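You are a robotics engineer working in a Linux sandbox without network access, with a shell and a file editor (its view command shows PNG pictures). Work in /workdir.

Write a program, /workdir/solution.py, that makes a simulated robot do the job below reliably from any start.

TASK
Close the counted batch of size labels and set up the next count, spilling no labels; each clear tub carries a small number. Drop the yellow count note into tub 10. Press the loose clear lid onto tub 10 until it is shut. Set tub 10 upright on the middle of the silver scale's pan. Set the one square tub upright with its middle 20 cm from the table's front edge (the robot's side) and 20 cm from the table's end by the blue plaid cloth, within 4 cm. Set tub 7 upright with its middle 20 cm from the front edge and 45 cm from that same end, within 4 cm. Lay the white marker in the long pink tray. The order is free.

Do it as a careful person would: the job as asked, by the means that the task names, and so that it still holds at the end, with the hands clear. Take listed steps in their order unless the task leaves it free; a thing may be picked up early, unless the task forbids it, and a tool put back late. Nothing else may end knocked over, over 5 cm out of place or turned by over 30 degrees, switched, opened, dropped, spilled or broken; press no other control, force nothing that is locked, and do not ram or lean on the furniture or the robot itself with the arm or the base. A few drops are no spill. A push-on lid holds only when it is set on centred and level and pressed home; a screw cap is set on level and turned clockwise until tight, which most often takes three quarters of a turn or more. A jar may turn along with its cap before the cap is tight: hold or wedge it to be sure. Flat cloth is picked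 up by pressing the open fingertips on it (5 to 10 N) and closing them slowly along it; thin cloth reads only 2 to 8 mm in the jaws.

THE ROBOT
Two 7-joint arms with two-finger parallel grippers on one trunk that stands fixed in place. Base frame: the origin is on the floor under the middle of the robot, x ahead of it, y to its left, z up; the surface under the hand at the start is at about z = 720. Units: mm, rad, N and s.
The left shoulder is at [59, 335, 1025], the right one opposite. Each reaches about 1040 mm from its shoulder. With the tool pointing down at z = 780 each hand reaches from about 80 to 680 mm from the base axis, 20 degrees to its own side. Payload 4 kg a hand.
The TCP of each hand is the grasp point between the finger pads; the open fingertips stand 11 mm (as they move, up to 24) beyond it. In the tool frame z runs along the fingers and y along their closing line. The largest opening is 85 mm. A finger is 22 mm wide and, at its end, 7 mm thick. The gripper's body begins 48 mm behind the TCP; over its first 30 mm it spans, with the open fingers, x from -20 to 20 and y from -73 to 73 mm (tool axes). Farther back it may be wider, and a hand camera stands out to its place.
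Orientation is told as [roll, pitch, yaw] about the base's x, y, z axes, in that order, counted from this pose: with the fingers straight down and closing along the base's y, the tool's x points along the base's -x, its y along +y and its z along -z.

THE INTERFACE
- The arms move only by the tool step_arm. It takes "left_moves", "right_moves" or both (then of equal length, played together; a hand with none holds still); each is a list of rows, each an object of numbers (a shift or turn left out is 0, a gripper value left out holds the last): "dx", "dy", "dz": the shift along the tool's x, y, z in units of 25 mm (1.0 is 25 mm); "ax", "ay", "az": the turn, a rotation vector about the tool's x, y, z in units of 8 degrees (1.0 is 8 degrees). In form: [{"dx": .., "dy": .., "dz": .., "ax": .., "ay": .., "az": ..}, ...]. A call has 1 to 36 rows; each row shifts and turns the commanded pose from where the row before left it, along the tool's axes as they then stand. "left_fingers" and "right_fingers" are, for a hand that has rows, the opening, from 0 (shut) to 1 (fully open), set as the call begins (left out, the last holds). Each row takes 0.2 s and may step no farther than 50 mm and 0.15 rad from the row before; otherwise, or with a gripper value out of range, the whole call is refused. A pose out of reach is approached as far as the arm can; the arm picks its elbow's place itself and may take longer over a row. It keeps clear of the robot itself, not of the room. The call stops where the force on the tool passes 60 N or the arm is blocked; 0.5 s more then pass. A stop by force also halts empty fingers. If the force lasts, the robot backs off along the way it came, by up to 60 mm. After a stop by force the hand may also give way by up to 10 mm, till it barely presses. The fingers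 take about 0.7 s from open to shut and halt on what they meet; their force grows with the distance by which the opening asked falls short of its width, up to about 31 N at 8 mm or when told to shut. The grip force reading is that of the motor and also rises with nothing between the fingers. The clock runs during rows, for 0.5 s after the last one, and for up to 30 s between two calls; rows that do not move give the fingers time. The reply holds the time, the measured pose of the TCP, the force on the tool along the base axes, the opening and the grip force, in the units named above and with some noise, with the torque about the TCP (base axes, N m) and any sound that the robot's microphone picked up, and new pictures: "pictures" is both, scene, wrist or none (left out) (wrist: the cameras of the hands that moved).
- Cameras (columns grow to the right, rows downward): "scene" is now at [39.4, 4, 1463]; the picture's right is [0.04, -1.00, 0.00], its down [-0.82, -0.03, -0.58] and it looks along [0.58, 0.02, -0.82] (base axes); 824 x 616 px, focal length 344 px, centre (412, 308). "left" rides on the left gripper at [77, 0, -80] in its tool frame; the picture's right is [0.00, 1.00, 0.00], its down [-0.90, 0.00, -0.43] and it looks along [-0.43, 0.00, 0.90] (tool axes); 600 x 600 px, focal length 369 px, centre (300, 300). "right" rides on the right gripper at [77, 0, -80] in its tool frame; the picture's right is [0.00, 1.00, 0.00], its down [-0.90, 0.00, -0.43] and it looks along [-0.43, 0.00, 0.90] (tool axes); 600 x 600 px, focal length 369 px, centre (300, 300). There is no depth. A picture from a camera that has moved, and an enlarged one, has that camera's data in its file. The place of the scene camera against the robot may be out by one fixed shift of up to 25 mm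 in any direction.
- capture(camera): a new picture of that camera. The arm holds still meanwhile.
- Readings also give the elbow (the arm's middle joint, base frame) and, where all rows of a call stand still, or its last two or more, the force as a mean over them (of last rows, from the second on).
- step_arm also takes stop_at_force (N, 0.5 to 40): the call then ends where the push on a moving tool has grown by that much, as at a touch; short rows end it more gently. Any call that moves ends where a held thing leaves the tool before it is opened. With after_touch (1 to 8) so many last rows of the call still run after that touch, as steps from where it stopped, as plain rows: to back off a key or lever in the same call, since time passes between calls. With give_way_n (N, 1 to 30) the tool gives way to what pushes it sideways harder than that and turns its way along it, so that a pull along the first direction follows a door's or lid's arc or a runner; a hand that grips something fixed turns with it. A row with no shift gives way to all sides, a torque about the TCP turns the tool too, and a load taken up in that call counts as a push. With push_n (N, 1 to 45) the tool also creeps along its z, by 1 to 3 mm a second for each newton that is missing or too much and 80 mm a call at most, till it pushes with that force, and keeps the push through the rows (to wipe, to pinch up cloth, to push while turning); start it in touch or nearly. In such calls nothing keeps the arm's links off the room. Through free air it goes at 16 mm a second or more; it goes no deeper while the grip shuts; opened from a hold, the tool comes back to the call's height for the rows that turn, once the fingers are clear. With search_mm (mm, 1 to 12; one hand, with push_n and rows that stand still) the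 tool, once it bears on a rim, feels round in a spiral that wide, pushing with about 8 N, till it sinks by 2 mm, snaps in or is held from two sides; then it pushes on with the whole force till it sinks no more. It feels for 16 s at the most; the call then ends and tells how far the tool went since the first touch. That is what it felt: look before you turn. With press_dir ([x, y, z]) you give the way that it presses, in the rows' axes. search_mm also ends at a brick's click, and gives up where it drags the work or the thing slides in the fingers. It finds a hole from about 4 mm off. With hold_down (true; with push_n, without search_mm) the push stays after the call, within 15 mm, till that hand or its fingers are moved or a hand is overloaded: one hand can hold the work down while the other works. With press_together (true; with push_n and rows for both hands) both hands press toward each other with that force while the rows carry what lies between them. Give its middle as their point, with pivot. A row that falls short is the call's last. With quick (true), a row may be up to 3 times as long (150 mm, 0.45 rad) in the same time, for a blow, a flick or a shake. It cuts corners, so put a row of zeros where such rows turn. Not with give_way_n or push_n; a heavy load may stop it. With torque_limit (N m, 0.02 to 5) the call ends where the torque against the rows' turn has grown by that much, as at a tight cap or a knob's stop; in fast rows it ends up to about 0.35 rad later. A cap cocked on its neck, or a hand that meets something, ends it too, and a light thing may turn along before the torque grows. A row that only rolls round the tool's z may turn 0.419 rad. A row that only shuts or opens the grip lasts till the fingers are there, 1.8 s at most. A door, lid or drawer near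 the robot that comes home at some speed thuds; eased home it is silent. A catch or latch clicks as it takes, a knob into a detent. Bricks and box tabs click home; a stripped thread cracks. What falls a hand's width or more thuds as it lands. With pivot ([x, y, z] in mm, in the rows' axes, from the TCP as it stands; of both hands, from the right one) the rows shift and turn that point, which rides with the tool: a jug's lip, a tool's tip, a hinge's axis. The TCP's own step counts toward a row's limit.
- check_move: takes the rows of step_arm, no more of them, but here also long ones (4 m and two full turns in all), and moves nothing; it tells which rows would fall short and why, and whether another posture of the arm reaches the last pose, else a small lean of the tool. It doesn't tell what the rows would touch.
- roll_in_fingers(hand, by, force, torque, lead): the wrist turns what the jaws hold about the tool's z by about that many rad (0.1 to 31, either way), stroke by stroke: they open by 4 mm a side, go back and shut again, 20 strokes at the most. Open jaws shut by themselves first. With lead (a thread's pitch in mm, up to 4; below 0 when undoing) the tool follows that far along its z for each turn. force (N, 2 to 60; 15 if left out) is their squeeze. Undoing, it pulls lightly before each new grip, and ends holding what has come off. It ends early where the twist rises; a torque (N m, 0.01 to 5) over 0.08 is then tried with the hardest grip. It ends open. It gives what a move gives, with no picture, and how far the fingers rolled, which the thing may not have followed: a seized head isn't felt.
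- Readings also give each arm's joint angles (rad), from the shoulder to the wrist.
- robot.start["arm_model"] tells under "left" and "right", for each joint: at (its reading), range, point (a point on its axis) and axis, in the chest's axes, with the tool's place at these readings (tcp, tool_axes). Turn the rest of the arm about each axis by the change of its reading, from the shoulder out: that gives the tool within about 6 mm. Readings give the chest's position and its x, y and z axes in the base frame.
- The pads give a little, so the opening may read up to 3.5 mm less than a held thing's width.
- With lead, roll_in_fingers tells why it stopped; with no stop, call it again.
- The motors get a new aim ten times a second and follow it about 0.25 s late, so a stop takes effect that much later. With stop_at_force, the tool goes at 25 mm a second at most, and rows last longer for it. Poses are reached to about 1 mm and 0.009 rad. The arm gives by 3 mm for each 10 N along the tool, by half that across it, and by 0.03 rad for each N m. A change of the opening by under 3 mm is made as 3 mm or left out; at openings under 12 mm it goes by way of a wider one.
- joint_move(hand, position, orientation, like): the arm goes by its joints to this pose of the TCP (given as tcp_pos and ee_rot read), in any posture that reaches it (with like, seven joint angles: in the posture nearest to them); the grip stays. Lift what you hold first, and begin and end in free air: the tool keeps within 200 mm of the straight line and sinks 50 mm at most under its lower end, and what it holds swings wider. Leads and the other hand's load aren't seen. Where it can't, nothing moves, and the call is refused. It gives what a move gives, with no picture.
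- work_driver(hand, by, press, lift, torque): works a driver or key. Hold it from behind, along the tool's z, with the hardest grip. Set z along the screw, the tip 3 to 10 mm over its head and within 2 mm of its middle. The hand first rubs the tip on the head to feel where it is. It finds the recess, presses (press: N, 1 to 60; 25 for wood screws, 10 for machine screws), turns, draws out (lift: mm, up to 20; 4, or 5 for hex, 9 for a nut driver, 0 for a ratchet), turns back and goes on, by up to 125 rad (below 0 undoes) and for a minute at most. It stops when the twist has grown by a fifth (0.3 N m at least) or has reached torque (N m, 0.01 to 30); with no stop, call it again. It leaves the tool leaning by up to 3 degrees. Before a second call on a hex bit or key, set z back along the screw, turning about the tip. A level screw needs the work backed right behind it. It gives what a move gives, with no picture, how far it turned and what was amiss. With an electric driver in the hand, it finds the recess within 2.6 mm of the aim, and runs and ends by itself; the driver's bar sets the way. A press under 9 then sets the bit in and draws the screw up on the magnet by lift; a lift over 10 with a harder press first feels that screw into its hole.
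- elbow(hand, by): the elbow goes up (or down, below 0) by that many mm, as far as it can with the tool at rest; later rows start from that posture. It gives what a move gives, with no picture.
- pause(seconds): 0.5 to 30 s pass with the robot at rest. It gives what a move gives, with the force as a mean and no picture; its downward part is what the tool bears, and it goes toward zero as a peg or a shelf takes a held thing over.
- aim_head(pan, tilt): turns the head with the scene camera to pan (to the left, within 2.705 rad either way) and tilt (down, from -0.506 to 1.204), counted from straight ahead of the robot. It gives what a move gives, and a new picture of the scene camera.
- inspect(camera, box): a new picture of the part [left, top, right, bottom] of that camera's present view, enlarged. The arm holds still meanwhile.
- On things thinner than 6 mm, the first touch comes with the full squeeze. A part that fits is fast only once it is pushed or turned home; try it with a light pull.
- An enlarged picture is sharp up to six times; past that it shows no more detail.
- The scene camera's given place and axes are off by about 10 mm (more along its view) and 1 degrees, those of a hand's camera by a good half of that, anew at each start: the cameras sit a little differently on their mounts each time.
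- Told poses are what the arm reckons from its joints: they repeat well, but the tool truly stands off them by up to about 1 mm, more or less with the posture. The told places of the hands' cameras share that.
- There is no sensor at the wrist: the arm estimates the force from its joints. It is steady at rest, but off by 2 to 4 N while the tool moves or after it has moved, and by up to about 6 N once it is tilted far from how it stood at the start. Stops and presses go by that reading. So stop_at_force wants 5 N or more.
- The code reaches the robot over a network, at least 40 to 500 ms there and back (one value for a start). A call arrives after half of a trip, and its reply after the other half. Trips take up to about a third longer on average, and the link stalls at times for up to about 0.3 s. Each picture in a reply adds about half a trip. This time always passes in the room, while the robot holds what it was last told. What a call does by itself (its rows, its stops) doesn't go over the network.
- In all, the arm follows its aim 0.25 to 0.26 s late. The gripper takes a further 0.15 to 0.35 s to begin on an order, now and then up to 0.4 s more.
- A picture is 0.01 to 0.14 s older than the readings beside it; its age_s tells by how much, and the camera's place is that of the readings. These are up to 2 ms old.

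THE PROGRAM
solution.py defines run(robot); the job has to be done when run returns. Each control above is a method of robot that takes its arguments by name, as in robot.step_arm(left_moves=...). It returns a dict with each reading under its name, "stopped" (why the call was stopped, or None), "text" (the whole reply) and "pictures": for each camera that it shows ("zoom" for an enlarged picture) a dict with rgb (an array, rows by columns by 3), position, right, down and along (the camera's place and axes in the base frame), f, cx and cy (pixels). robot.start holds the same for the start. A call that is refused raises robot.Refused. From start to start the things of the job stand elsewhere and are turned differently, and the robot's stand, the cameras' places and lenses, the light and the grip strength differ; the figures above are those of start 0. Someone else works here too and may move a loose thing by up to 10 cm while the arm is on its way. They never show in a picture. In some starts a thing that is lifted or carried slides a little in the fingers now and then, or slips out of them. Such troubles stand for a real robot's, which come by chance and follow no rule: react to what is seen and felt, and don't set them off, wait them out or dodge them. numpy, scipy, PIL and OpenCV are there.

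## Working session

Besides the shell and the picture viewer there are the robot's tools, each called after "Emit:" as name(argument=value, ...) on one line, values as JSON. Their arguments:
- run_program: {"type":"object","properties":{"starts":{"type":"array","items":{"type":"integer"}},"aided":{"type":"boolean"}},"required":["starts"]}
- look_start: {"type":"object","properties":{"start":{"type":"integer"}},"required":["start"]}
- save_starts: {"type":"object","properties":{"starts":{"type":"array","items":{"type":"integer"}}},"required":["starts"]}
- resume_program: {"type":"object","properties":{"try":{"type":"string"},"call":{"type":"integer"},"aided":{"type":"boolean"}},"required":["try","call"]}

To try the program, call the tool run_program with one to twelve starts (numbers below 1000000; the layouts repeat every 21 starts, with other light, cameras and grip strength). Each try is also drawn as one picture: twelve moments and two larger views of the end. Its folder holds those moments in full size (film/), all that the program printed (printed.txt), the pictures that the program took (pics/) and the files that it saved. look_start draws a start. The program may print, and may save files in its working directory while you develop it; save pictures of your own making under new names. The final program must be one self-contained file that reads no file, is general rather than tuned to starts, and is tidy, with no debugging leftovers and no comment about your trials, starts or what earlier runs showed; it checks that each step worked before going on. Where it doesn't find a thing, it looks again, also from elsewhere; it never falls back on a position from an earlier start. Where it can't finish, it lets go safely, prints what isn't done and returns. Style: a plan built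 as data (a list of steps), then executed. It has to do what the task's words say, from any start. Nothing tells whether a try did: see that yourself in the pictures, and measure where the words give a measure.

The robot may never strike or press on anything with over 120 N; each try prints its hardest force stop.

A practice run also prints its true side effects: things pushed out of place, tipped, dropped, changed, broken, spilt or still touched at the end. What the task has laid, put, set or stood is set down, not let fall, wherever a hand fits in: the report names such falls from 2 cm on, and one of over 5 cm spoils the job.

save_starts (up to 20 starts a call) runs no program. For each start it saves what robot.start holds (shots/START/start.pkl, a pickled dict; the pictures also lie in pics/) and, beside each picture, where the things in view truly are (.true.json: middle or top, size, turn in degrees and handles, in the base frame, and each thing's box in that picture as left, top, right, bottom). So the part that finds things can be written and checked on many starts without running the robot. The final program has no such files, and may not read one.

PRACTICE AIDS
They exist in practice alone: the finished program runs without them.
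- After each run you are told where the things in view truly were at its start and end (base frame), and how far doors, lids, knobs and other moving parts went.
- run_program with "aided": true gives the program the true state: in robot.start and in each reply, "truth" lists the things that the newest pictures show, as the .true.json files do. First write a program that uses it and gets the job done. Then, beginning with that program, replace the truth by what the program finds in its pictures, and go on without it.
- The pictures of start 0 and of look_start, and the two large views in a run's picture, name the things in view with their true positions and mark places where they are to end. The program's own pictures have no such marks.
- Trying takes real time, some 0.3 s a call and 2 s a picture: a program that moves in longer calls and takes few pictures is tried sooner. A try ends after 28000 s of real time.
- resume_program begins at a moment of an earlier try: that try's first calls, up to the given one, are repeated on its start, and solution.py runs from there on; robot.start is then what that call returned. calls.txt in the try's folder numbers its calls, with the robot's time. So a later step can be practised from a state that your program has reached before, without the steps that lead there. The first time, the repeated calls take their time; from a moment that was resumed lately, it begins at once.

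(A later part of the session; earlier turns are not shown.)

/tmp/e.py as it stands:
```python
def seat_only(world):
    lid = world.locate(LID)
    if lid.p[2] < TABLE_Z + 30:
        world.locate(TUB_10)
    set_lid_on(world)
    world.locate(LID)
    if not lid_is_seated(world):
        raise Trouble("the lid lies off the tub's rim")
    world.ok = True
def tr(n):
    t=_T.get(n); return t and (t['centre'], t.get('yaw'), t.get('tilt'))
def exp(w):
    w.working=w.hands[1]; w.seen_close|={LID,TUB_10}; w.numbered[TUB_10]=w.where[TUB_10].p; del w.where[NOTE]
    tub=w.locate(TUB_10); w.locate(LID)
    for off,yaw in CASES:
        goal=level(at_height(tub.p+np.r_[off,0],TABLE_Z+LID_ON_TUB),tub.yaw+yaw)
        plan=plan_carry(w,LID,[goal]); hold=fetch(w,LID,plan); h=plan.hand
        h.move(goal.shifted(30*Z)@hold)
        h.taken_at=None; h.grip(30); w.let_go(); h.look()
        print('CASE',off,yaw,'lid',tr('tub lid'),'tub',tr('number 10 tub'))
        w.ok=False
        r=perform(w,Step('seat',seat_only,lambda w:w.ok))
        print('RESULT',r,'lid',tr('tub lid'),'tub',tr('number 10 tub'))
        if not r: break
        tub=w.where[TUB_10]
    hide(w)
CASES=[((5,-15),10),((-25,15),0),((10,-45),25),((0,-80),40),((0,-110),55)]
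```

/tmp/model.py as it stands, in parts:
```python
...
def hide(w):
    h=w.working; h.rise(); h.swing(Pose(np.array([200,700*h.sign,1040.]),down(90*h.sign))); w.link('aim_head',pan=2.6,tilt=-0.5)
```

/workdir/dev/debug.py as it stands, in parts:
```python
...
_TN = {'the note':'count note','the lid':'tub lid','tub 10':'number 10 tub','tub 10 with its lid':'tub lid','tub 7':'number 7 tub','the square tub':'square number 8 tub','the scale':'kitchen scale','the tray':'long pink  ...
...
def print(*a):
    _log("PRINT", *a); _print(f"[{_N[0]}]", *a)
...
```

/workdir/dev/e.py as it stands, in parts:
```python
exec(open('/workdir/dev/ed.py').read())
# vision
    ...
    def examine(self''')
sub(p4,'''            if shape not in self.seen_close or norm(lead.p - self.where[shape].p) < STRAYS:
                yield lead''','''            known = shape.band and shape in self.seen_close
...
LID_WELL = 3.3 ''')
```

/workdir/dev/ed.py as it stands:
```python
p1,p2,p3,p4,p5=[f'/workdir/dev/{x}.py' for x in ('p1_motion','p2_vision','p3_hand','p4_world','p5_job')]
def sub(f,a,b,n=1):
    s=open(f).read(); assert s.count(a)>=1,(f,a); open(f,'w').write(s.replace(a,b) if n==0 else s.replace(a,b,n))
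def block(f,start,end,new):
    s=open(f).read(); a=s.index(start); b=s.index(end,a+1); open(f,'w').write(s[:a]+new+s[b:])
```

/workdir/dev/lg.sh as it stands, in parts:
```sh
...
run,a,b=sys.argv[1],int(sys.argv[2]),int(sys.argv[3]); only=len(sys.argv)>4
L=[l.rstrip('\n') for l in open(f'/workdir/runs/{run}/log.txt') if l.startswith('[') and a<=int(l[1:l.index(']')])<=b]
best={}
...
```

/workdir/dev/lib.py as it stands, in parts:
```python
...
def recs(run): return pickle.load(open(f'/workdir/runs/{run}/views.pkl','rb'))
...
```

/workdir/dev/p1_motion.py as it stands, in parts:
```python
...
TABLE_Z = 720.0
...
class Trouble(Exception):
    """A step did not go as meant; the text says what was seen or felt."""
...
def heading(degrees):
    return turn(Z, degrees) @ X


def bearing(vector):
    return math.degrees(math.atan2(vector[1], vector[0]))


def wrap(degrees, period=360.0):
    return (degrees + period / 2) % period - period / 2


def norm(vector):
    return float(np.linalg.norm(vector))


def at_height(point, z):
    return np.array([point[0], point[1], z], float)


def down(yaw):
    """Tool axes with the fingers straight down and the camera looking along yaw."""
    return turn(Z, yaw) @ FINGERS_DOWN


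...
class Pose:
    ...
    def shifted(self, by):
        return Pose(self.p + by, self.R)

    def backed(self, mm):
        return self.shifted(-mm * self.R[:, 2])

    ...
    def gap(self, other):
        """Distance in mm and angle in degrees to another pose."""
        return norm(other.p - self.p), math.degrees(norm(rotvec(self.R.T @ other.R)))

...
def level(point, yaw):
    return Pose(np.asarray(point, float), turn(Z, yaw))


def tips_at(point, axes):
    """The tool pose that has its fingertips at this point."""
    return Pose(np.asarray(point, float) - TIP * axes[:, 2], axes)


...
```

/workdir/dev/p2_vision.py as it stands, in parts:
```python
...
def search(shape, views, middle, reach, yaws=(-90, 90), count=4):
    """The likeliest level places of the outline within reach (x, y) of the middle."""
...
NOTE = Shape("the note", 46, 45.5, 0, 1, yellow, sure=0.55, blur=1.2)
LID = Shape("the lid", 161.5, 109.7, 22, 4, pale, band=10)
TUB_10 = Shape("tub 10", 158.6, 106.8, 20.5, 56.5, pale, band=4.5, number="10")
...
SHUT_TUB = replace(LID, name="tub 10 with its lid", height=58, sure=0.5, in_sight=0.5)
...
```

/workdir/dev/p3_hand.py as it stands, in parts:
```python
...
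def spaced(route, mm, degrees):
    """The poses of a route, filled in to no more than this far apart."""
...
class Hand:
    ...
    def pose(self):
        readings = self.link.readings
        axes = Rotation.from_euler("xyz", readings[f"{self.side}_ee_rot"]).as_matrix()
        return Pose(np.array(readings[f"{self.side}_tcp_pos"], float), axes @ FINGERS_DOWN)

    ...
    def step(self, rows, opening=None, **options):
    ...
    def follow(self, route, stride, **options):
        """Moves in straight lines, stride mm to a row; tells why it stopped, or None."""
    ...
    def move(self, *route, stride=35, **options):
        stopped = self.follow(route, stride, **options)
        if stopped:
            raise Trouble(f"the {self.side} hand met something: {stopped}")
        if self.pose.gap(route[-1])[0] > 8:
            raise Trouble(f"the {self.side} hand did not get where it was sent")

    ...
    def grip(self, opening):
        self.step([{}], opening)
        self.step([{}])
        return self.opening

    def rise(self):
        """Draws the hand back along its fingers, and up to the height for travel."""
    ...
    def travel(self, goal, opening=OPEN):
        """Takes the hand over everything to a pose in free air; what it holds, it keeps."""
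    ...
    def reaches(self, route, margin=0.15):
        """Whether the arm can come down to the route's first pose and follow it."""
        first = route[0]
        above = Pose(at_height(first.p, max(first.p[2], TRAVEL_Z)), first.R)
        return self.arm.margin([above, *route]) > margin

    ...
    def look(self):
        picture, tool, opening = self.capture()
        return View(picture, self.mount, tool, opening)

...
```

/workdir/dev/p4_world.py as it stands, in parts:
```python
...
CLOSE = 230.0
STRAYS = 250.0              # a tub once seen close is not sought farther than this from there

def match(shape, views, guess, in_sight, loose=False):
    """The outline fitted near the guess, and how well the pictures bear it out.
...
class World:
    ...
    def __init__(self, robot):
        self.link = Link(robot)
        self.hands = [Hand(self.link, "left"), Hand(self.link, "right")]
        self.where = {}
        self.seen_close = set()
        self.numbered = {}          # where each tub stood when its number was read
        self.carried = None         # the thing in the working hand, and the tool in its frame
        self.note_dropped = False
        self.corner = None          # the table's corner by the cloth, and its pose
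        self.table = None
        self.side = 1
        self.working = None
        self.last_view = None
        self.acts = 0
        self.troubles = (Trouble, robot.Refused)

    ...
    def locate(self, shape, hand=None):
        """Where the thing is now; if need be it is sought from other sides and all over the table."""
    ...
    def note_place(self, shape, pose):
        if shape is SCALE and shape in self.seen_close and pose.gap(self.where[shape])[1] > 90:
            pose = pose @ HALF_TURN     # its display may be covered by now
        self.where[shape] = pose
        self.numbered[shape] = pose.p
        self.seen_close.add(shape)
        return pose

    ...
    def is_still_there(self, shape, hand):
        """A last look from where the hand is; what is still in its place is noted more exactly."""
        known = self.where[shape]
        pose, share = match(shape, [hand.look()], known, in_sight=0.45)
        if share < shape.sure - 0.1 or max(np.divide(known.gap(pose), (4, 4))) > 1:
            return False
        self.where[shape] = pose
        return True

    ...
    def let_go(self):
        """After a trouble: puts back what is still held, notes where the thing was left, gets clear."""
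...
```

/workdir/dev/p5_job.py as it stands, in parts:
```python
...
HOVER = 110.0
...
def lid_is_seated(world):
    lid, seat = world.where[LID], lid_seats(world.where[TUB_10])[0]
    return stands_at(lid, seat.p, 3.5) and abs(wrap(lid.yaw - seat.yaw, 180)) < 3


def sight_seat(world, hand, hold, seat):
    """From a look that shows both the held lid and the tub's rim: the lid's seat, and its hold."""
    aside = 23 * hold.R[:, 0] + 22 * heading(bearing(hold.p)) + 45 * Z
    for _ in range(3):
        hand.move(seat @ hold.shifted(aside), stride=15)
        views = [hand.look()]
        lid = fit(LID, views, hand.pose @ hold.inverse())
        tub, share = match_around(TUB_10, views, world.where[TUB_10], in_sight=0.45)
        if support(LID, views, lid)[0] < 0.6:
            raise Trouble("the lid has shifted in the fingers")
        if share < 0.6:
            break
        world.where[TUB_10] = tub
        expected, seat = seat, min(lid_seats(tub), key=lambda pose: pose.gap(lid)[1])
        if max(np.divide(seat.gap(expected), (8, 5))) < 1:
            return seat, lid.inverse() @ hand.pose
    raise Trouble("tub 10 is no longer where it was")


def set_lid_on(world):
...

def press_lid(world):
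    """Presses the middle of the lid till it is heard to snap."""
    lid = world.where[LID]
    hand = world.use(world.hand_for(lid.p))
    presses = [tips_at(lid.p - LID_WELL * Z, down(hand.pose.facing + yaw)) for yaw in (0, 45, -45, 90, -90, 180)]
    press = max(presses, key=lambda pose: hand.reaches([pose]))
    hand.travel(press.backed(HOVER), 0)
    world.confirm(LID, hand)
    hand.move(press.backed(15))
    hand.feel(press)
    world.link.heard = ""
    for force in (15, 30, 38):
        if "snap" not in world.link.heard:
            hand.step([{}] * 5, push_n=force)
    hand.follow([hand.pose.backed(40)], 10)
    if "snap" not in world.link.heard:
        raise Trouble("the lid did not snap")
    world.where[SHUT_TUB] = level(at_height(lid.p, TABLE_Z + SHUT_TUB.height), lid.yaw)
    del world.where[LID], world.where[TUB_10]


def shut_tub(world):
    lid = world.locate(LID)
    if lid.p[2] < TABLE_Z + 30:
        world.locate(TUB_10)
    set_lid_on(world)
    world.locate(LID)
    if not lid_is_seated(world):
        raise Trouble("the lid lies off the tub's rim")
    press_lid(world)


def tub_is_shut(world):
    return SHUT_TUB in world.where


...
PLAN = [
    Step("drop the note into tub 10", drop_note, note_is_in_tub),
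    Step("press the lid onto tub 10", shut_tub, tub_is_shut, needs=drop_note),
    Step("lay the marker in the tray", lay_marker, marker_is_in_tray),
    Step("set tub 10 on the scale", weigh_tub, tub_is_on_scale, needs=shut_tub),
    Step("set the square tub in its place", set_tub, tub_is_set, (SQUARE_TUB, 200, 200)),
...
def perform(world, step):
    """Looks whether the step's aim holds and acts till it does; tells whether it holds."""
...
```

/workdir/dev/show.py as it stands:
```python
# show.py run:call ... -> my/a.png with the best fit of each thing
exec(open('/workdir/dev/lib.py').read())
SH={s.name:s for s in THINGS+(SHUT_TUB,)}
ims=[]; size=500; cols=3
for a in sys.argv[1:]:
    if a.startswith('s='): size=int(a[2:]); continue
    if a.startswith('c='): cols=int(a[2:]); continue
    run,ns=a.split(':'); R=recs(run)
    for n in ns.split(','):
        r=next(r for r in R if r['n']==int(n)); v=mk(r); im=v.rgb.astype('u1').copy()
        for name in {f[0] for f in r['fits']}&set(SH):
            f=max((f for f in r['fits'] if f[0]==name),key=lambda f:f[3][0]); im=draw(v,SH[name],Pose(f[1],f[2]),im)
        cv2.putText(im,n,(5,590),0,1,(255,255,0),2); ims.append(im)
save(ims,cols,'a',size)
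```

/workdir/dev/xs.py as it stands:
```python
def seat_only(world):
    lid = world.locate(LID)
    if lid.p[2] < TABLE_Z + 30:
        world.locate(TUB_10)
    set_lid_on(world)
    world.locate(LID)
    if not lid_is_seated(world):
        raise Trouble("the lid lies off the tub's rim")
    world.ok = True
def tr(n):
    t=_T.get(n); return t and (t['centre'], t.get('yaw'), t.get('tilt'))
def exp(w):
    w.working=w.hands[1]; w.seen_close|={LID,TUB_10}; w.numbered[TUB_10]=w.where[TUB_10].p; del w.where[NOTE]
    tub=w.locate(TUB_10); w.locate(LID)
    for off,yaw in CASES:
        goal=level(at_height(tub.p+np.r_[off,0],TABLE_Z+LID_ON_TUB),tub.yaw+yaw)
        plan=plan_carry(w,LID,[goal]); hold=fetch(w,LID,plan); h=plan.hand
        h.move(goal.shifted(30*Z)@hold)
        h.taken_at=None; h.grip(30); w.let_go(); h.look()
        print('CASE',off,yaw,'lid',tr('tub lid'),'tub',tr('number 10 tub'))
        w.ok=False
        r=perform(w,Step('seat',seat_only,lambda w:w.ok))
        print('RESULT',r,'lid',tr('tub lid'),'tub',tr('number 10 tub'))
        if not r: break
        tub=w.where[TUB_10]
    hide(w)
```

```bash
cd /workdir; dev/lg.sh 052_start2018 128 150 | cut -c1-140; python3 - <<'E'
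exec(open('dev/lib.py').read())
for run in ('052_start2018','051_start2018'):
  last=None
  for r in recs(run):
    T=r['truth']; n=T.get('count note'); t=T.get('number 10 tub'); l=T.get('tub lid')
    s=(t and (t['centre'][:2],t['yaw']), n and [int(c[2])-720 for c in n['own_corners']])
    if s!=last and t: print(r['n'],*s)
    if t: last=s
  print()
E
tail -22 runs/052_start2018/calls.txt | cut -c1-100
```

```text
[128] l 3 s8 [470.6 -32.4 805.8] [0 0 127] w 26.4 F [-0.3, 1.0, 1.2] 
[129] l 5 s5 [471.7 -32.6 803] [0 0 127] w 26.4 F [0.2, 1.1, 1.8] TOUCH4
[130] l 1 [471.5 -31.9 803] [0 0 127] w 26.4 
[131] l 1 f0.0 [471.5 -32 803.5] [0 0 127] w 12.0 
[132] l 1 [471.4 -32 803.5] [0 0 127] w 12.0 
[133] l 4 [471.3 -31.7 829.2] [0 0 127] w 12.0 
[134] l 5 [453.8 33 829.2] [0 0 102] w 12.0 
[135] l 3 [437.2 6.4 848] [0 0 102] w 12.0 
[136] fit tub 10 [498.7 41.4 776.5] yaw -77.9 s 1.00 v 0.58 ERR [-0.3 0.4] 0.1 truez 749.0 
[136] fit the lid [485.7 16.1 824] yaw -78.9 s 1.00 v 0.38 ERR [0.7 0.1] -0.9 truez 825.0 
[137] l 6 [450.1 31 812.4] [0 0 103] w 12.0 
[138] l 1 [450.7 30.6 813.1] [0 0 103] w 12.0 
[139] l 4 s5 [450.6 30.9 803.8] [0 0 103] w 12.0 F [0.5, 0.2, 0.5] 
[140] l 1 f0.28 [450.6 30.9 804.5] [0 0 103] w 24.0 
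[141] l 1 [450.6 30.9 804.5] [0 0 103] w 24.0 
[142] l 3 [450.4 30.7 834.7] [0 0 103] w 24.0 
[143] l 3 [450.9 30.3 900.2] [0 0 103] w 24.0 
[144] joint l 0 [489.2 94.5 911.7] [0 15 100] w 24.0 
[145] l 1 f1.0 [489.3 94.1 912.1] [0 15 100] w 85.2 
[146] fit the lid [498 40.7 779] yaw -77.4 s 1.00 v 1.00 ERR [0 -0.3] -0.4 truez 778.0 
[146] PRINT RESULT True lid ([498.0, 41.0, 778.0], -167.0, 0) tub ([498.0, 41.0, 749.0], 12.0, 0)
[147] joint l 0 [400 520.2 1040.5] [0 0 90] w 85.2 
[148] joint r 0 [449.3 30.1 909.6] [0 0 -78] w 85.2 
[149] r 1 f0.31 [449.4 29.8 910.1] [0 0 -78] w 25.7 
[150] fit the lid [498.1 39.8 779] yaw -76.7 s 0.20 v 0.88 
[150] PRINT Traceback (most recent call last):
2 ([502.0, 43.0], 12.0) [26, 20, 17, 23]
54 ([502.0, 43.0], 12.0) [26, 21, 17, 21]
70 ([501.0, 44.0], 12.0) [27, 20, 13, 21]
73 ([501.0, 44.0], 12.0) [26, 20, 14, 20]
75 ([501.0, 44.0], 12.0) [26, 21, 15, 20]
77 ([501.0, 44.0], 12.0) [25, 21, 15, 20]
80 ([501.0, 44.0], 12.0) [25, 21, 15, 21]
90 ([502.0, 43.0], 12.0) [26, 16, 11, 22]
102 ([502.0, 43.0], 12.0) [23, 16, 13, 20]
118 ([501.0, 44.0], 12.0) [23, 17, 13, 19]
136 ([499.0, 41.0], 12.0) [24, 16, 13, 20]
146 ([498.0, 41.0], 12.0) [21, 6, 7, 24]
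150 ([382.0, -155.0], -97.0) [16, 4, 10, 22]

2 ([502.0, 43.0], 12.0) [26, 20, 17, 23]
23 ([502.0, 43.0], 11.0) [26, 21, 18, 22]
42 ([500.0, 43.0], 11.0) [28, 18, 14, 25]
54 ([501.0, 43.0], 11.0) [29, 17, 14, 26]
70 ([492.0, 20.0], 26.0) [50, 50, 4, 4]
88 ([482.0, 17.0], 12.0) [95, 94, 49, 49]
96 ([496.0, 22.0], 26.0) [50, 50, 4, 4]
111 ([481.0, 16.0], 12.0) [94, 94, 49, 49]
119 ([499.0, 22.0], 26.0) [50, 50, 4, 4]
134 ([482.0, 17.0], 12.0) [95, 95, 49, 49]
142 ([498.0, 21.0], 25.0) [50, 50, 4, 4]
157 ([482.0, 16.0], 12.0) [94, 94, 49, 48]

211 428.3 s step_arm
212 429.4 s step_arm
213 431.2 s step_arm
214 432.3 s step_arm
215 434.1 s step_arm
216 436.0 s step_arm
217 437.5 s step_arm
218 437.9 s capture
219 440.4 s step_arm
220 441.5 s step_arm
221 443.2 s step_arm
222 444.8 s step_arm
223 445.9 s step_arm
224 447.4 s step_arm
225 449.0 s step_arm
226 451.2 s joint_move
227 453.0 s step_arm
228 453.4 s capture
229 458.2 s joint_move
230 463.0 s joint_move
231 465.1 s step_arm
232 465.5 s capture
```

```bash
cd /workdir; grep -n "heard" runs/051_start2018/log.txt runs/052_start2018/log.txt | cut -c1-170; dev/lg.sh 051_start2018 64 72 | cut -c1-140; python3 - <<'E'
exec(open('dev/lib.py').read())
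import re,gc
for f in sorted(glob.glob('runs/0[0-3]*/views.pkl')):
  run=f.split('/')[1]; log=open(f'runs/{run}/log.txt').read(); m=re.search(r'\[(\d+)\].*heard: snap',log)
  if not m: continue
  last=None; o=[]; snapped=False
  for r in recs(run):
    T=r['truth']; n=T.get('count note'); t=T.get('number 10 tub')
    if r['n']>int(m[1]) and not snapped: snapped=True; o.append('SNAP')
    if n and t and norm(np.array(n['centre'][:2])-t['centre'][:2])<80 and n['centre'][2]<t['centre'][2]+35:
        s=[int(c[2]-t['centre'][2]+29) for c in n['own_corners']]
        if last is None or max(abs(np.array(s)-last))>1: o.append(f"{r['n']}:{s}".replace(' ','')); last=s
  if len(o)>1: print(run,*o)
  gc.collect()
E
```

```text
runs/051_start2018/log.txt:70:[60] t330 step_ l 5 {'stop_at_force': 5} [453.8  35.  799.6] [ -0.  -0. 100.] w 25.9 F [0.1, 0.9, 1.7] ['heard: snap', "stopped in row 5 (le
[64] l 4 [452.8 35.7 826.1] [0 0 100] w 12.0 
[65] l 3 [458.8 11.4 824.7] [0 -1 111] w 12.0 
[66] l 1 [458.4 11.7 830.4] [0 0 111] w 12.0 
[67] l 1 f0.35 [458.6 11.5 830.5] [0 0 111] w 30.0 
[68] l 1 [458.6 11.5 830.5] [0 0 111] w 30.0 
[69] l 3 [458.8 10.8 900.5] [0 0 111] w 30.0 
[70] PRINT CASE (5, -15) 10 lid ([492.0, 20.0, 778.0], -155.0, 0) tub ([492.0, 20.0, 749.0], 26.0, 0)
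[70] ===== seat
[71] l 1 f1.0 [457.9 10.8 899.6] [0 0 111] w 85.2 
[72] l 3 [477.8 74.6 857.4] [0 15 120] w 85.2 
014_start8 72:[48,4,4,48] SNAP 131:[6,6,4,4]
015_start0 119:[28,5,8,32] 149:[26,4,8,30] SNAP 162:[25,6,8,28] 217:[6,25,41,21]
015_start8 73:[23,6,6,23] 76:[21,6,5,20] 79:[19,6,5,18] 119:[17,7,4,14] SNAP 252:[9,7,4,6]
021_start0 73:[21,6,5,20] 106:[19,6,6,19] SNAP 172:[4,38,46,12]
021_start17 73:[24,9,6,21] SNAP 127:[21,9,7,20]
033_start17 81:[30,21,14,23] 115:[30,20,12,21] SNAP 129:[4,38,53,20] 186:[4,43,53,15]
033_start2 81:[28,17,15,26] 114:[31,16,11,26] SNAP 127:[29,18,9,20] 180:[4,4,37,37] 182:[4,4,35,35] 185:[4,4,37,37]
033_start4 81:[21,15,19,26] 114:[20,13,17,24] SNAP 135:[20,13,15,23] 181:[12,34,26,4]
033_start5 81:[14,4,6,14] SNAP 123:[7,4,4,4]
033_start6 81:[23,23,18,18] 117:[23,25,19,17] SNAP 135:[23,23,19,18] 181:[4,4,49,49]
```

```bash
cd /workdir; python3 - <<'E'
exec(open('dev/ed.py').read())
sub(p5,'''    world.link.heard = ""
    for force in (15, 30, 38):
        if "snap" not in world.link.heard:
            hand.step([{}] * 5, push_n=force)
    hand.follow([hand.pose.backed(40)], 10)
    if "snap" not in world.link.heard:
''','''    for force in (15, 30, 38):
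        hand.step([{}] * 5, push_n=force)
        if lid_has_snapped(world):
            break
    hand.follow([hand.pose.backed(40)], 10)
    if not lid_has_snapped(world):
''')
sub(p5,'''def sight_seat(''','''def lid_has_snapped(world):
    return "snap" in world.link.heard


def sight_seat(''')
block(p5,'def shut_tub(world):','def tub_is_shut','''def shut_tub(world):
    lid = world.locate(LID)
    if not lid_has_snapped(world):
        if lid.p[2] < TABLE_Z + 30:
            world.locate(TUB_10)
        set_lid_on(world)
        world.locate(LID)
        if not lid_is_seated(world):
            raise Trouble("the lid lies off the tub's rim")
    press_lid(world)


''')
sub(p4,'STRAYS = 250.0 ','STRAYS = 320.0 ')
E
(cat dev/xs.py; echo 'CASES=[((0,-80),40),((0,-110),55)]') > /tmp/e.py; dev/xr.sh /tmp/e.py 037_start2018
```

```text
(no output)
```

Emit:
resume_program(try="037_start2018", call=82, aided=true)

```text
start 2018: the program ran to its end; ended at 360 s after 67 calls; force stops 0; side effects: none; picture: runs/053_start2018/film.png
truly, at the start (base frame, mm): count note middle [540.0, 260.0, 721.0], its own corners [[511.0, 273.0, 722.0], [526.0, 232.0, 722.0], [569.0, 247.0, 720.0], [554.0, 288.0, 720.0]], 100% lying open; number 10 tub middle [502.0, 44.0, 749.0], turned 12.0 degrees; kitchen scale pan top [488.0, -300.0, 738.0], turned -90.0 degrees; marker pen middle [734.0, 8.0, 727.0], turned -37.0 degrees; pen tray top [616.0, -240.0, 724.0], turned -90.0 degrees; number 7 tub middle [828.0, -84.0, 742.0], turned -101.0 degrees; square number 8 tub middle [750.0, 206.0, 756.0], turned -90.0 degrees; tub lid middle [500.0, -120.0, 723.0], turned -90.0 degrees; kitchen scale middle [470.0, -300.0, 729.0], turned -90.0 degrees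; long pink tray middle [616.0, -240.0, 725.0], turned -90.0 degrees; count slip middle [616.0, -58.0, 724.0], its own corners [[604.0, -50.0, 725.0], [610.0, -71.0, 725.0], [627.0, -67.0, 725.0], [622.0, -45.0, 725.0]], 100% lying open; kitchen scale tare button middle [384.0, -355.0, 739.0], slid to -0.0 (shut 0.0, open 2.0); xxxl size label middle [697.0, 243.0, 727.0], its own corners [[703.0, 256.0, 725.0], [689.0, 254.0, 725.0], [692.0, 230.0, 727.0], [706.0, 232.0, 728.0]], 100% lying open; xxxl size label middle [700.0, 214.0, 729.0], its own corners [[709.0, 224.0, 730.0], [695.0, 227.0, 729.0], [691.0, 203.0, 728.0], [704.0, 201.0, 730.0]], 100% lying open; xxxl size label middle [692.0, 182.0, 728.0], its own corners [[698.0, 194.0, 730.0], [686.0, 193.0, 725.0], [685.0, 170.0, 726.0], [698.0, 170.0, 733.0]], 100% lying open; xxxl size label middle [705.0, 236.0, 730.0], its own corners [[709.0, 222.0, 731.0], [718.0, 232.0, 733.0], [702.0, 249.0, 728.0], [692.0, 239.0, 728.0]], 100% lying open
truly, at the end (base frame, mm): number 10 tub middle [502.0, 44.0, 749.0], turned 12.0 degrees; marker pen middle [734.0, 8.0, 727.0], turned -37.0 degrees; square number 8 tub middle [750.0, 206.0, 756.0], turned -90.0 degrees
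truly, parts that move: kitchen scale tare button slides from 0 (shut) to 2 (open) mm: -0 at the start, -0 to -0 on the way, -0 at the end
[23] CASE (0, -80) 40 lid ([505.0, -88.0, 755.0], -114.0, 31) tub ([502.0, 44.0, 749.0], 12.0, 0)
[65] seat: the lid is not to be seen
[65] RESULT False lid ([505.0, -88.0, 755.0], -114.0, 31) tub ([502.0, 44.0, 749.0], 12.0, 0)
calls 67 cpu 4
```

```bash
cd /workdir; dev/lg.sh 053_start2018 22 34 | cut -c1-140; python3 - <<'E'
exec(open('dev/lib.py').read())
R=recs('053_start2018'); print([r['n'] for r in R]); print([r['truth'].get('tub lid') for r in R if r['n']==23])
E
```

```text
[22] r 3 [470.3 -75.6 900.1] [-1 0 141] w 30.0 
[23] PRINT CASE (0, -80) 40 lid ([505.0, -88.0, 755.0], -114.0, 31) tub ([502.0, 44.0, 749.0], 12.0, 0)
[23] ===== seat
[24] r 1 f1.0 [470.3 -75.7 899.6] [0 0 141] w 85.2 
[25] r 3 [462 -2.6 857.1] [0 15 140] w 85.2 
[26] fit the lid [502.4 45.5 772.7] yaw -78.4 tilt 1.8 s 0.94 v 0.85 ERR [-2.6 133.5] 35.6 truez 755.0 tilt 31
[27] r 2 [450.7 -42.9 857] [0 15 140] w 85.2 
[28] fit the lid [502.1 45.8 771.7] yaw -78.4 tilt 1.1 s 0.95 v 0.54 ERR [-2.9 133.8] 35.6 truez 755.0 tilt 31
[29] r 3 [442.5 -35.8 900.2] [0 15 140] w 85.2 
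[30] joint r 0 [494.1 -46.1 904.5] [-3 -5 99] w 85.2 
[31] fit the lid [501.8 48.6 771.7] yaw -78.3 tilt 0.9 s 0.92 v 1.00 ERR [-3.2 136.6] 35.7 truez 755.0 tilt 31
[32] joint r 0 [400.5 -520.5 1039.9] [0 0 -90] w 85.2 
[33] l 4 [420.6 382 1023] [0 15 100] w 84.7 
[2, 5, 10, 23, 26, 28, 31, 65, 65, 65, 65, 65, 65, 65, 65, 65, 65, 65, 65]
[{'name': 'tub lid', 'centre': [505.0, -88.0, 755.0], 'size': [109.0, 161.0, 6.0], 'yaw': -114.0, 'tilt': 31, 'foot_top_z': [713.0, 797.0]}]
```

```bash
cd /workdir; python3 dev/show.py 053_start2018:23,26,31 s=450 c=3 2>&1 | tail -1
```

```text
(no output)
```

View /workdir/my/a.png

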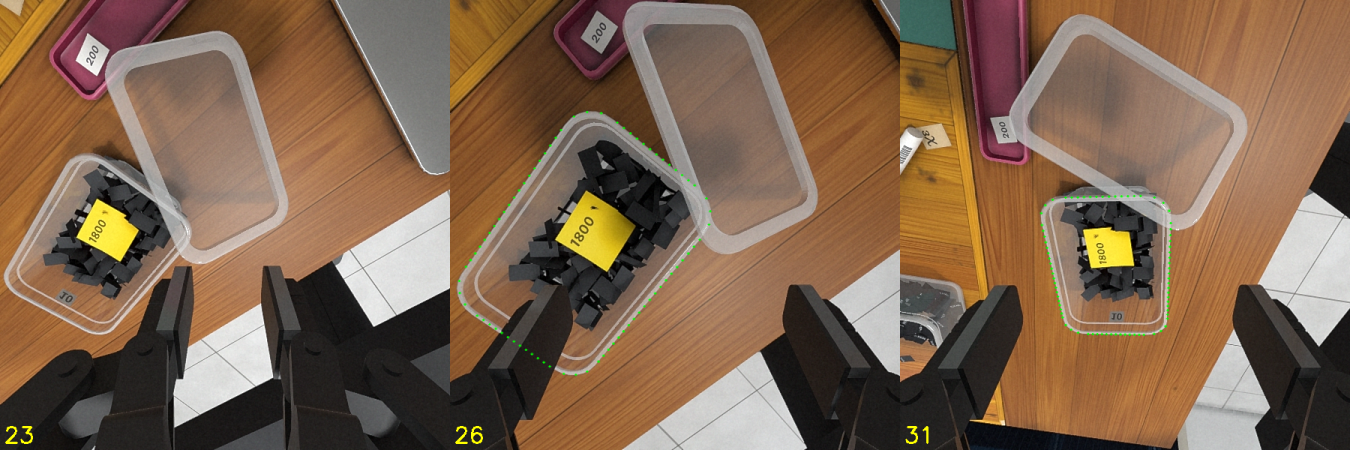

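```bash
cd /workdir; grep -n "seen_close\|numbered" dev/p*.py; python3 - <<'E'
exec(open('dev/ed.py').read())
sub(p4,'''        self.seen_close = set()
        self.numbered = {}          # where each tub stood when its number was read
''','''        self.known_at = {}          # where each thing was last seen close, or set down
''')
sub(p4,'self.seen_close.add(shape)\n        ','')
sub(p4,'self.seen_close','self.known_at',0)
sub(p4,'self.numbered','self.known_at',0)
sub(p5,'''def shut_tub(world):
    lid = world.locate(LID)
''','''def find_lid(world):
    """A lid that was lost on its way may lean on tub 10; the tub is then drawn from under it."""
    try:
        return world.locate(LID)
    except Blocked:
        if LID not in world.known_at or norm(world.where[LID].p - world.where[TUB_10].p) > 160:
            raise
    tub, hand = world.locate(TUB_10), world.working
    away = heading(bearing(tub.p - world.known_at[LID]))
    reach = min((55, 28) / (abs(away @ tub.R[:, :2]) + 1e-9))
    inside = upright_over(hand, tub.p + reach * away - 15 * Z)
    hand.travel(inside.backed(HOVER), 0)
    hand.move(inside.backed(50))
    hand.move(inside, inside.shifted(95 * away), stride=10, stop_at_force=8)
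    world.note_place(TUB_10, tub.shifted(80 * away))
    hand.rise()
    return world.locate(LID)


def shut_tub(world):
    lid = find_lid(world)
''')
sub(p5,'''    presses = [tips_at(lid.p - LID_WELL * Z, down(hand.pose.facing + yaw)) for yaw in (0, 45, -45, 90, -90, 180)]
    press = max(presses, key=lambda pose: hand.reaches([pose]))
''','''    press = upright_over(hand, lid.p - LID_WELL * Z)
''')
sub(p5,'''def press_lid(world):''','''def upright_over(hand, point):
    """A pose within reach that has the fingertips straight down at the point."""
    poses = [tips_at(point, down(hand.pose.facing + yaw)) for yaw in (0, 45, -45, 90, -90, 180)]
    return max(poses, key=lambda pose: hand.reaches([pose]))


def press_lid(world):''')
E
sed -i 's/w.seen_close|={LID,TUB_10}; w.numbered\[TUB_10\]/w.known_at[TUB_10]/; s/lid = world.locate(LID)/lid = find_lid(world)/' dev/xs.py
(cat dev/xs.py; echo 'CASES=[((0,-80),40)]') > /tmp/e.py; dev/xr.sh /tmp/e.py 037_start2018; grep -n "known_at" dev/p*.py
```

```text
dev/p4_world.py:44:        self.seen_close = set()
dev/p4_world.py:45:        self.numbered = {}          # where each tub stood when its number was read
dev/p4_world.py:118:            known = shape.band and shape in self.seen_close
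dev/p4_world.py:178:        if shape is SCALE and shape in self.seen_close and pose.gap(self.where[shape])[1] > 90:
dev/p4_world.py:181:        self.numbered[shape] = pose.p
dev/p4_world.py:182:        self.seen_close.add(shape)
dev/p4_world.py:187:        if not shape.number or (shape in self.numbered and norm(self.numbered[shape] - pose.p) < 40):
dev/p4_world.py:44:        self.known_at = {}          # where each thing was last seen close, or set down
dev/p4_world.py:117:            known = shape.band and shape in self.known_at
dev/p4_world.py:177:        if shape is SCALE and shape in self.known_at and pose.gap(self.where[shape])[1] > 90:
dev/p4_world.py:180:        self.known_at[shape] = pose.p
dev/p4_world.py:185:        if not shape.number or (shape in self.known_at and norm(self.known_at[shape] - pose.p) < 40):
dev/p5_job.py:358:        if LID not in world.known_at or norm(world.where[LID].p - world.where[TUB_10].p) > 160:
dev/p5_job.py:361:    away = heading(bearing(tub.p - world.known_at[LID]))
```

Emit:
resume_program(try="037_start2018", call=82, aided=true)

```text
start 2018: the program ran to its end; ended at 446 s after 106 calls; force stops 0; side effects: none; picture: runs/054_start2018/film.png
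truly, at the start (base frame, mm): count note middle [540.0, 260.0, 721.0], its own corners [[511.0, 273.0, 722.0], [526.0, 232.0, 722.0], [569.0, 247.0, 720.0], [554.0, 288.0, 720.0]], 100% lying open; number 10 tub middle [502.0, 44.0, 749.0], turned 12.0 degrees; kitchen scale pan top [488.0, -300.0, 738.0], turned -90.0 degrees; marker pen middle [734.0, 8.0, 727.0], turned -37.0 degrees; pen tray top [616.0, -240.0, 724.0], turned -90.0 degrees; number 7 tub middle [828.0, -84.0, 742.0], turned -101.0 degrees; square number 8 tub middle [750.0, 206.0, 756.0], turned -90.0 degrees; tub lid middle [500.0, -120.0, 723.0], turned -90.0 degrees; kitchen scale middle [470.0, -300.0, 729.0], turned -90.0 degrees; long pink tray middle [616.0, -240.0, 725.0], turned -90.0 degrees; count slip middle [616.0, -58.0, 724.0], its own corners [[604.0, -50.0, 725.0], [610.0, -71.0, 725.0], [627.0, -67.0, 725.0], [622.0, -45.0, 725.0]], 100% lying open; kitchen scale tare button middle [384.0, -355.0, 739.0], slid to -0.0 (shut 0.0, open 2.0); xxxl size label middle [697.0, 243.0, 727.0], its own corners [[703.0, 256.0, 725.0], [689.0, 254.0, 725.0], [692.0, 230.0, 727.0], [706.0, 232.0, 728.0]], 100% lying open; xxxl size label middle [700.0, 214.0, 729.0], its own corners [[709.0, 224.0, 730.0], [695.0, 227.0, 729.0], [691.0, 203.0, 728.0], [704.0, 201.0, 730.0]], 100% lying open; xxxl size label middle [692.0, 182.0, 728.0], its own corners [[698.0, 194.0, 730.0], [686.0, 193.0, 725.0], [685.0, 170.0, 726.0], [698.0, 170.0, 733.0]], 100% lying open; xxxl size label middle [705.0, 236.0, 730.0], its own corners [[709.0, 222.0, 731.0], [718.0, 232.0, 733.0], [702.0, 249.0, 728.0], [692.0, 239.0, 728.0]], 100% lying open
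truly, at the end (base frame, mm): count note middle [514.0, 129.0, 741.0], its own corners [[484.0, 138.0, 746.0], [504.0, 99.0, 742.0], [545.0, 120.0, 737.0], [525.0, 159.0, 741.0]], 100% lying open; number 10 tub middle [509.0, 132.0, 749.0], turned 20.0 degrees; marker pen middle [734.0, 8.0, 727.0], turned -37.0 degrees; square number 8 tub middle [750.0, 206.0, 756.0], turned -90.0 degrees; kitchen scale tare button middle [384.0, -355.0, 739.0], slid to -0.0 (shut 0.0, open 2.0); kitchen scale middle [470.0, -300.0, 729.0], turned -90.0 degrees; filled mailing bag middle [720.0, -413.0, 765.0]
truly, parts that move: kitchen scale tare button slides from 0 (shut) to 2 (open) mm: -0 at the start, -0 to -0 on the way, -0 at the end
[23] CASE (0, -80) 40 lid ([503.0, -78.0, 758.0], -117.0, 30) tub ([502.0, 44.0, 749.0], 11.0, 0)
[104] RESULT True lid ([509.0, 133.0, 778.0], -160.0, 0) tub ([509.0, 132.0, 749.0], 20.0, 0)
calls 106 cpu 6
```

```bash
cd /workdir; cat > dev/xt.py <<'E'
def tr(n):
    t=_T.get(n); return t and (t['centre'], t.get('yaw'), t.get('tilt'))
_fetch=fetch
def fetch(world, shape, plan):
    if not LEFT.get(shape): return _fetch(world, shape, plan)
    left=LEFT[shape].pop(0); poses=spaced(plan.way,4,4)
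    k=next(k for k,p in enumerate(poses) if norm(p.p-poses[-1].p)<left)
    way=[plan.way[0]]+[v for v in plan.way[1:-1] if norm(v.p-poses[-1].p)>left]+[poses[k]]
    _fetch(world, shape, replace(plan,way=way)); h=plan.hand
    h.taken_at=None; h.grip(h.opening+14); world.let_go(); h.grip(85); h.look()
    raise Trouble(f"CASE {left} {tr(_TN[shape.name])}")
def exp(w):
    w.working=w.hands[1]; t=w.where.pop(TUB_10); del w.where[NOTE], w.where[LID]; w.note_dropped=True
    w.note_place(SHUT_TUB,level(at_height(t.p,778),t.yaw))
    for k in STEPS:
        r=perform(w,PLAN[k]); print('RESULT',PLAN[k].words,r)
    hide(w)
E
(cat dev/xt.py; echo 'STEPS=[2,3,5]; LEFT={MARKER:[150,45,20],SHUT_TUB:[200,125,75],TUB_7:[290,240,170]}') > /tmp/e.py; dev/xr.sh /tmp/e.py 037_start2018
```

```text
(no output)
```

Emit:
resume_program(try="037_start2018", call=121, aided=true)

```text
start 2018: the program ran to its end; ended at 690 s after 213 calls; force stops 0; side effects: none; picture: runs/055_start2018/film.png
truly, at the start (base frame, mm): count note middle [540.0, 260.0, 721.0], its own corners [[511.0, 273.0, 722.0], [526.0, 232.0, 722.0], [569.0, 247.0, 720.0], [554.0, 288.0, 720.0]], 100% lying open; number 10 tub middle [502.0, 44.0, 749.0], turned 12.0 degrees; kitchen scale pan top [488.0, -300.0, 738.0], turned -90.0 degrees; marker pen middle [734.0, 8.0, 727.0], turned -37.0 degrees; pen tray top [616.0, -240.0, 724.0], turned -90.0 degrees; number 7 tub middle [828.0, -84.0, 742.0], turned -101.0 degrees; square number 8 tub middle [750.0, 206.0, 756.0], turned -90.0 degrees; tub lid middle [500.0, -120.0, 723.0], turned -90.0 degrees; kitchen scale middle [470.0, -300.0, 729.0], turned -90.0 degrees; long pink tray middle [616.0, -240.0, 725.0], turned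 -90.0 degrees; count slip middle [616.0, -58.0, 724.0], its own corners [[604.0, -50.0, 725.0], [610.0, -71.0, 725.0], [627.0, -67.0, 725.0], [622.0, -45.0, 725.0]], 100% lying open; kitchen scale tare button middle [384.0, -355.0, 739.0], slid to -0.0 (shut 0.0, open 2.0); xxxl size label middle [697.0, 243.0, 727.0], its own corners [[703.0, 256.0, 725.0], [689.0, 254.0, 725.0], [692.0, 230.0, 727.0], [706.0, 232.0, 728.0]], 100% lying open; xxxl size label middle [700.0, 214.0, 729.0], its own corners [[709.0, 224.0, 730.0], [695.0, 227.0, 729.0], [691.0, 203.0, 728.0], [704.0, 201.0, 730.0]], 100% lying open; xxxl size label middle [692.0, 182.0, 728.0], its own corners [[698.0, 194.0, 730.0], [686.0, 193.0, 725.0], [685.0, 170.0, 726.0], [698.0, 170.0, 733.0]], 100% lying open; xxxl size label middle [705.0, 236.0, 730.0], its own corners [[709.0, 222.0, 731.0], [718.0, 232.0, 733.0], [702.0, 249.0, 728.0], [692.0, 239.0, 728.0]], 100% lying open
truly, at the end (base frame, mm): marker pen middle [615.0, -200.0, 731.0], turned -171.0 degrees; number 7 tub middle [780.0, -86.0, 746.0], turned -101.0 degrees; square number 8 tub middle [750.0, 206.0, 756.0], turned -90.0 degrees
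truly, parts that move: kitchen scale tare button slides from 0 (shut) to 2 (open) mm: -0 at the start, -0 to -0 on the way, -0 at the end
[26] lay the marker in the tray: CASE 150 ([691.0, -139.0, 727.0], 143.0, 90)
[52] lay the marker in the tray: CASE 45 ([615.0, -200.0, 731.0], -171.0, 90)
[56] RESULT lay the marker in the tray True
[80] set tub 10 on the scale: CASE 200 ([478.0, -103.0, 777.0], -175.0, 0)
[103] set tub 10 on the scale: CASE 125 ([470.0, -160.0, 787.0], 175.0, 9)
[125] set tub 10 on the scale: CASE 75 ([461.0, -223.0, 795.0], 172.0, 0)
[149] RESULT set tub 10 on the scale True
[171] set tub 7 in its place: CASE 290 ([780.0, -86.0, 746.0], -101.0, 6)
[183] set tub 7 in its place: tub 7 is no longer where it was
[194] set tub 7 in its place: tub 7 is no longer where it was
[205] set tub 7 in its place: tub 7 is no longer where it was
[211] RESULT set tub 7 in its place False
calls 213 cpu 10
```

```bash
cd /workdir; dev/lg.sh 055_start2018 164 196 | cut -c1-140; python3 dev/show.py 055_start2018:171,177,183 s=450 c=3 2>&1 | tail -1
```

```text
[164] r 6 [752 -68.3 808.1] [10 0 -101] w 6.7 
[165] r 2 [713 -68.8 808.3] [11 0 -101] w 6.7 
[166] r 1 f0.24 [712.7 -69.7 808.3] [11 0 -101] w 20.9 
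[167] r 1 [712.7 -69.7 808.4] [11 0 -101] w 20.9 
[168] r 3 [702.2 -67.1 900.2] [11 0 -101] w 20.9 
[169] r 1 f1.0 [702.1 -67 900.6] [11 0 -101] w 85.2 
[170] r 1 [702.1 -67 900.5] [11 0 -101] w 85.2 
[171] PRINT set tub 7 in its place: CASE 290 ([780.0, -86.0, 746.0], -101.0, 6)
[172] joint r 0 [761.7 -130 900.6] [0 15 -120] w 85.2 
[173] r 1 [761.6 -131.3 894.5] [0 15 -120] w 85.2 
[174] fit tub 7 [779.5 -86.7 762.4] yaw -10.6 s 0.83 v 1.00 ERR [-0.5 -0.7] 0.4 truez 746.0 tilt 6
[175] r 2 [760.8 -133.1 900.4] [0 15 -120] w 85.2 
[176] joint r 0 [612.7 -80.2 917.4] [19 -23 -39] w 84.7 
[178] number 7
[179] joint r 0 [400 -519.8 1040.2] [0 0 -90] w 84.7 
[180] joint l 0 [682.5 -68.8 899.1] [-11 0 80] w 84.7 
[181] l 1 f0.33 [683.3 -68.8 900.1] [-11 0 80] w 28.3 
[182] l 1 [683.1 -68.2 875.5] [-11 0 79] w 28.3 
[183] fit tub 7 [779.8 -87.6 762.4] yaw -10.8 s 0.60 v 0.92 ERR [-0.2 -1.6] 0.2 truez 746.0 tilt 6
[183] PRINT set tub 7 in its place: tub 7 is no longer where it was
[184] l 2 [678.1 -67.8 899.8] [-11 0 79] w 28.3 
[185] joint l 0 [399.6 519.6 1040.6] [0 0 90] w 28.3 
[186] l 1 f1.0 [400.1 519.5 1040.4] [0 0 90] w 85.2 
[187] joint r 0 [752.4 -132.5 899.8] [0 15 -120] w 84.7 
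[188] r 1 [753.3 -134 895.5] [0 15 -120] w 84.7 
[189] fit tub 7 [779.5 -86.2 762.4] yaw -10.6 s 0.85 v 1.00 ERR [-0.5 -0.2] 0.4 truez 746.0 tilt 6
[190] joint r 0 [399.4 -519.8 1040.1] [0 0 -90] w 84.7 
[191] joint l 0 [682.7 -68.2 900.1] [-11 0 80] w 85.2 
[192] l 1 f0.33 [682.9 -67.7 900.1] [-11 0 80] w 27.6 
[193] l 1 [683.1 -69.6 877.1] [-11 0 79] w 27.6 
[194] fit tub 7 [780.2 -87.5 762.4] yaw -10.9 s 0.60 v 0.92 ERR [0.2 -1.5] 0.1 truez 746.0 tilt 6
[194] PRINT set tub 7 in its place: tub 7 is no longer where it was
[195] l 2 [679.2 -68.2 898.4] [-11 0 79] w 27.6 
[196] joint l 0 [400 519.9 1040.1] [0 0 90] w 27.6 
```

```bash
cd /workdir; python3 - <<'E'
exec(open('dev/ed.py').read())
sub(p4,'''        pose, share = match(shape, [hand.look()], known, in_sight=0.45)
        if share < shape.sure - 0.1 or max(np.divide(known.gap(pose), (4, 4))) > 1:
            return False
''','''        pose, share = match(shape, [hand.look()], known, in_sight=0.45, loose=True)
        if (share < shape.sure - 0.1 or norm((pose.p - known.p)[:2]) > 4
                or abs(wrap(pose.yaw - known.yaw)) > 4):
            return False
''')
E
(cat dev/xt.py; echo 'STEPS=[5]; LEFT={TUB_7:[240,170]}' ) | sed 's/^    for k in STEPS:/    w.where[SHUT_TUB]=level((488,-300,796),0); w.where[MARKER]=level((615,-200,731),90); w.where[TUB_7]=level((780,-86,762.4),-10)\n&/' > /tmp/e.py; dev/xr.sh /tmp/e.py 037_start2018; grep -n "^292\|^29[0-9]" runs/055_start2018/calls.txt | head -4
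```

```text
290:290 581.7 s step_arm
291:291 582.8 s step_arm
292:292 583.2 s capture
293:293 585.3 s joint_move
```

Emit:
resume_program(try="055_start2018", call=292, aided=true)

```text
start 2018: the program ran to its end; ended at 852 s after 121 calls; force stops 0; side effects: none; picture: runs/056_start2018/film.png
truly, at the start (base frame, mm): count note middle [540.0, 260.0, 721.0], its own corners [[511.0, 273.0, 722.0], [526.0, 232.0, 722.0], [569.0, 247.0, 720.0], [554.0, 288.0, 720.0]], 100% lying open; number 10 tub middle [502.0, 44.0, 749.0], turned 12.0 degrees; kitchen scale pan top [488.0, -300.0, 738.0], turned -90.0 degrees; marker pen middle [734.0, 8.0, 727.0], turned -37.0 degrees; pen tray top [616.0, -240.0, 724.0], turned -90.0 degrees; number 7 tub middle [828.0, -84.0, 742.0], turned -101.0 degrees; square number 8 tub middle [750.0, 206.0, 756.0], turned -90.0 degrees; tub lid middle [500.0, -120.0, 723.0], turned -90.0 degrees; kitchen scale middle [470.0, -300.0, 729.0], turned -90.0 degrees; long pink tray middle [616.0, -240.0, 725.0], turned -90.0 degrees; count slip middle [616.0, -58.0, 724.0], its own corners [[604.0, -50.0, 725.0], [610.0, -71.0, 725.0], [627.0, -67.0, 725.0], [622.0, -45.0, 725.0]], 100% lying open; kitchen scale tare button middle [384.0, -355.0, 739.0], slid to -0.0 (shut 0.0, open 2.0); xxxl size label middle [697.0, 243.0, 727.0], its own corners [[703.0, 256.0, 725.0], [689.0, 254.0, 725.0], [692.0, 230.0, 727.0], [706.0, 232.0, 728.0]], 100% lying open; xxxl size label middle [700.0, 214.0, 729.0], its own corners [[709.0, 224.0, 730.0], [695.0, 227.0, 729.0], [691.0, 203.0, 728.0], [704.0, 201.0, 730.0]], 100% lying open; xxxl size label middle [692.0, 182.0, 728.0], its own corners [[698.0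, 194.0, 730.0], [686.0, 193.0, 725.0], [685.0, 170.0, 726.0], [698.0, 170.0, 733.0]], 100% lying open; xxxl size label middle [705.0, 236.0, 730.0], its own corners [[709.0, 222.0, 731.0], [718.0, 232.0, 733.0], [702.0, 249.0, 728.0], [692.0, 239.0, 728.0]], 100% lying open
truly, at the end (base frame, mm): count note middle [501.0, -367.0, 764.0], its own corners [[477.0, -364.0, 743.0], [478.0, -371.0, 786.0], [524.0, -369.0, 785.0], [523.0, -361.0, 742.0]], 26% lying open; number 10 tub middle [487.0, -300.0, 767.0], turned -1.0 degrees; number 7 tub middle [525.0, 39.0, 742.0], turned -104.0 degrees; square number 8 tub middle [750.0, 206.0, 756.0], turned -90.0 degrees; tub lid middle [487.0, -300.0, 795.0], turned 180.0 degrees; kitchen scale tare button middle [384.0, -355.0, 739.0], slid to -0.0 (shut 0.0, open 2.0); kitchen scale middle [470.0, -300.0, 729.0], turned -90.0 degrees; filled mailing bag middle [720.0, -413.0, 765.0]
truly, parts that move: kitchen scale tare button slides from 0 (shut) to 2 (open) mm: -0 at the start, -0 to -0 on the way, -0 at the end
[23] set tub 7 in its place: CASE 240 ([719.0, -86.0, 743.0], -100.0, 1)
[47] set tub 7 in its place: CASE 170 ([628.0, -82.0, 753.0], -100.0, 0)
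[99] No number can be read on what looks like tub 7.
[119] RESULT set tub 7 in its place True
calls 121 cpu 8
```

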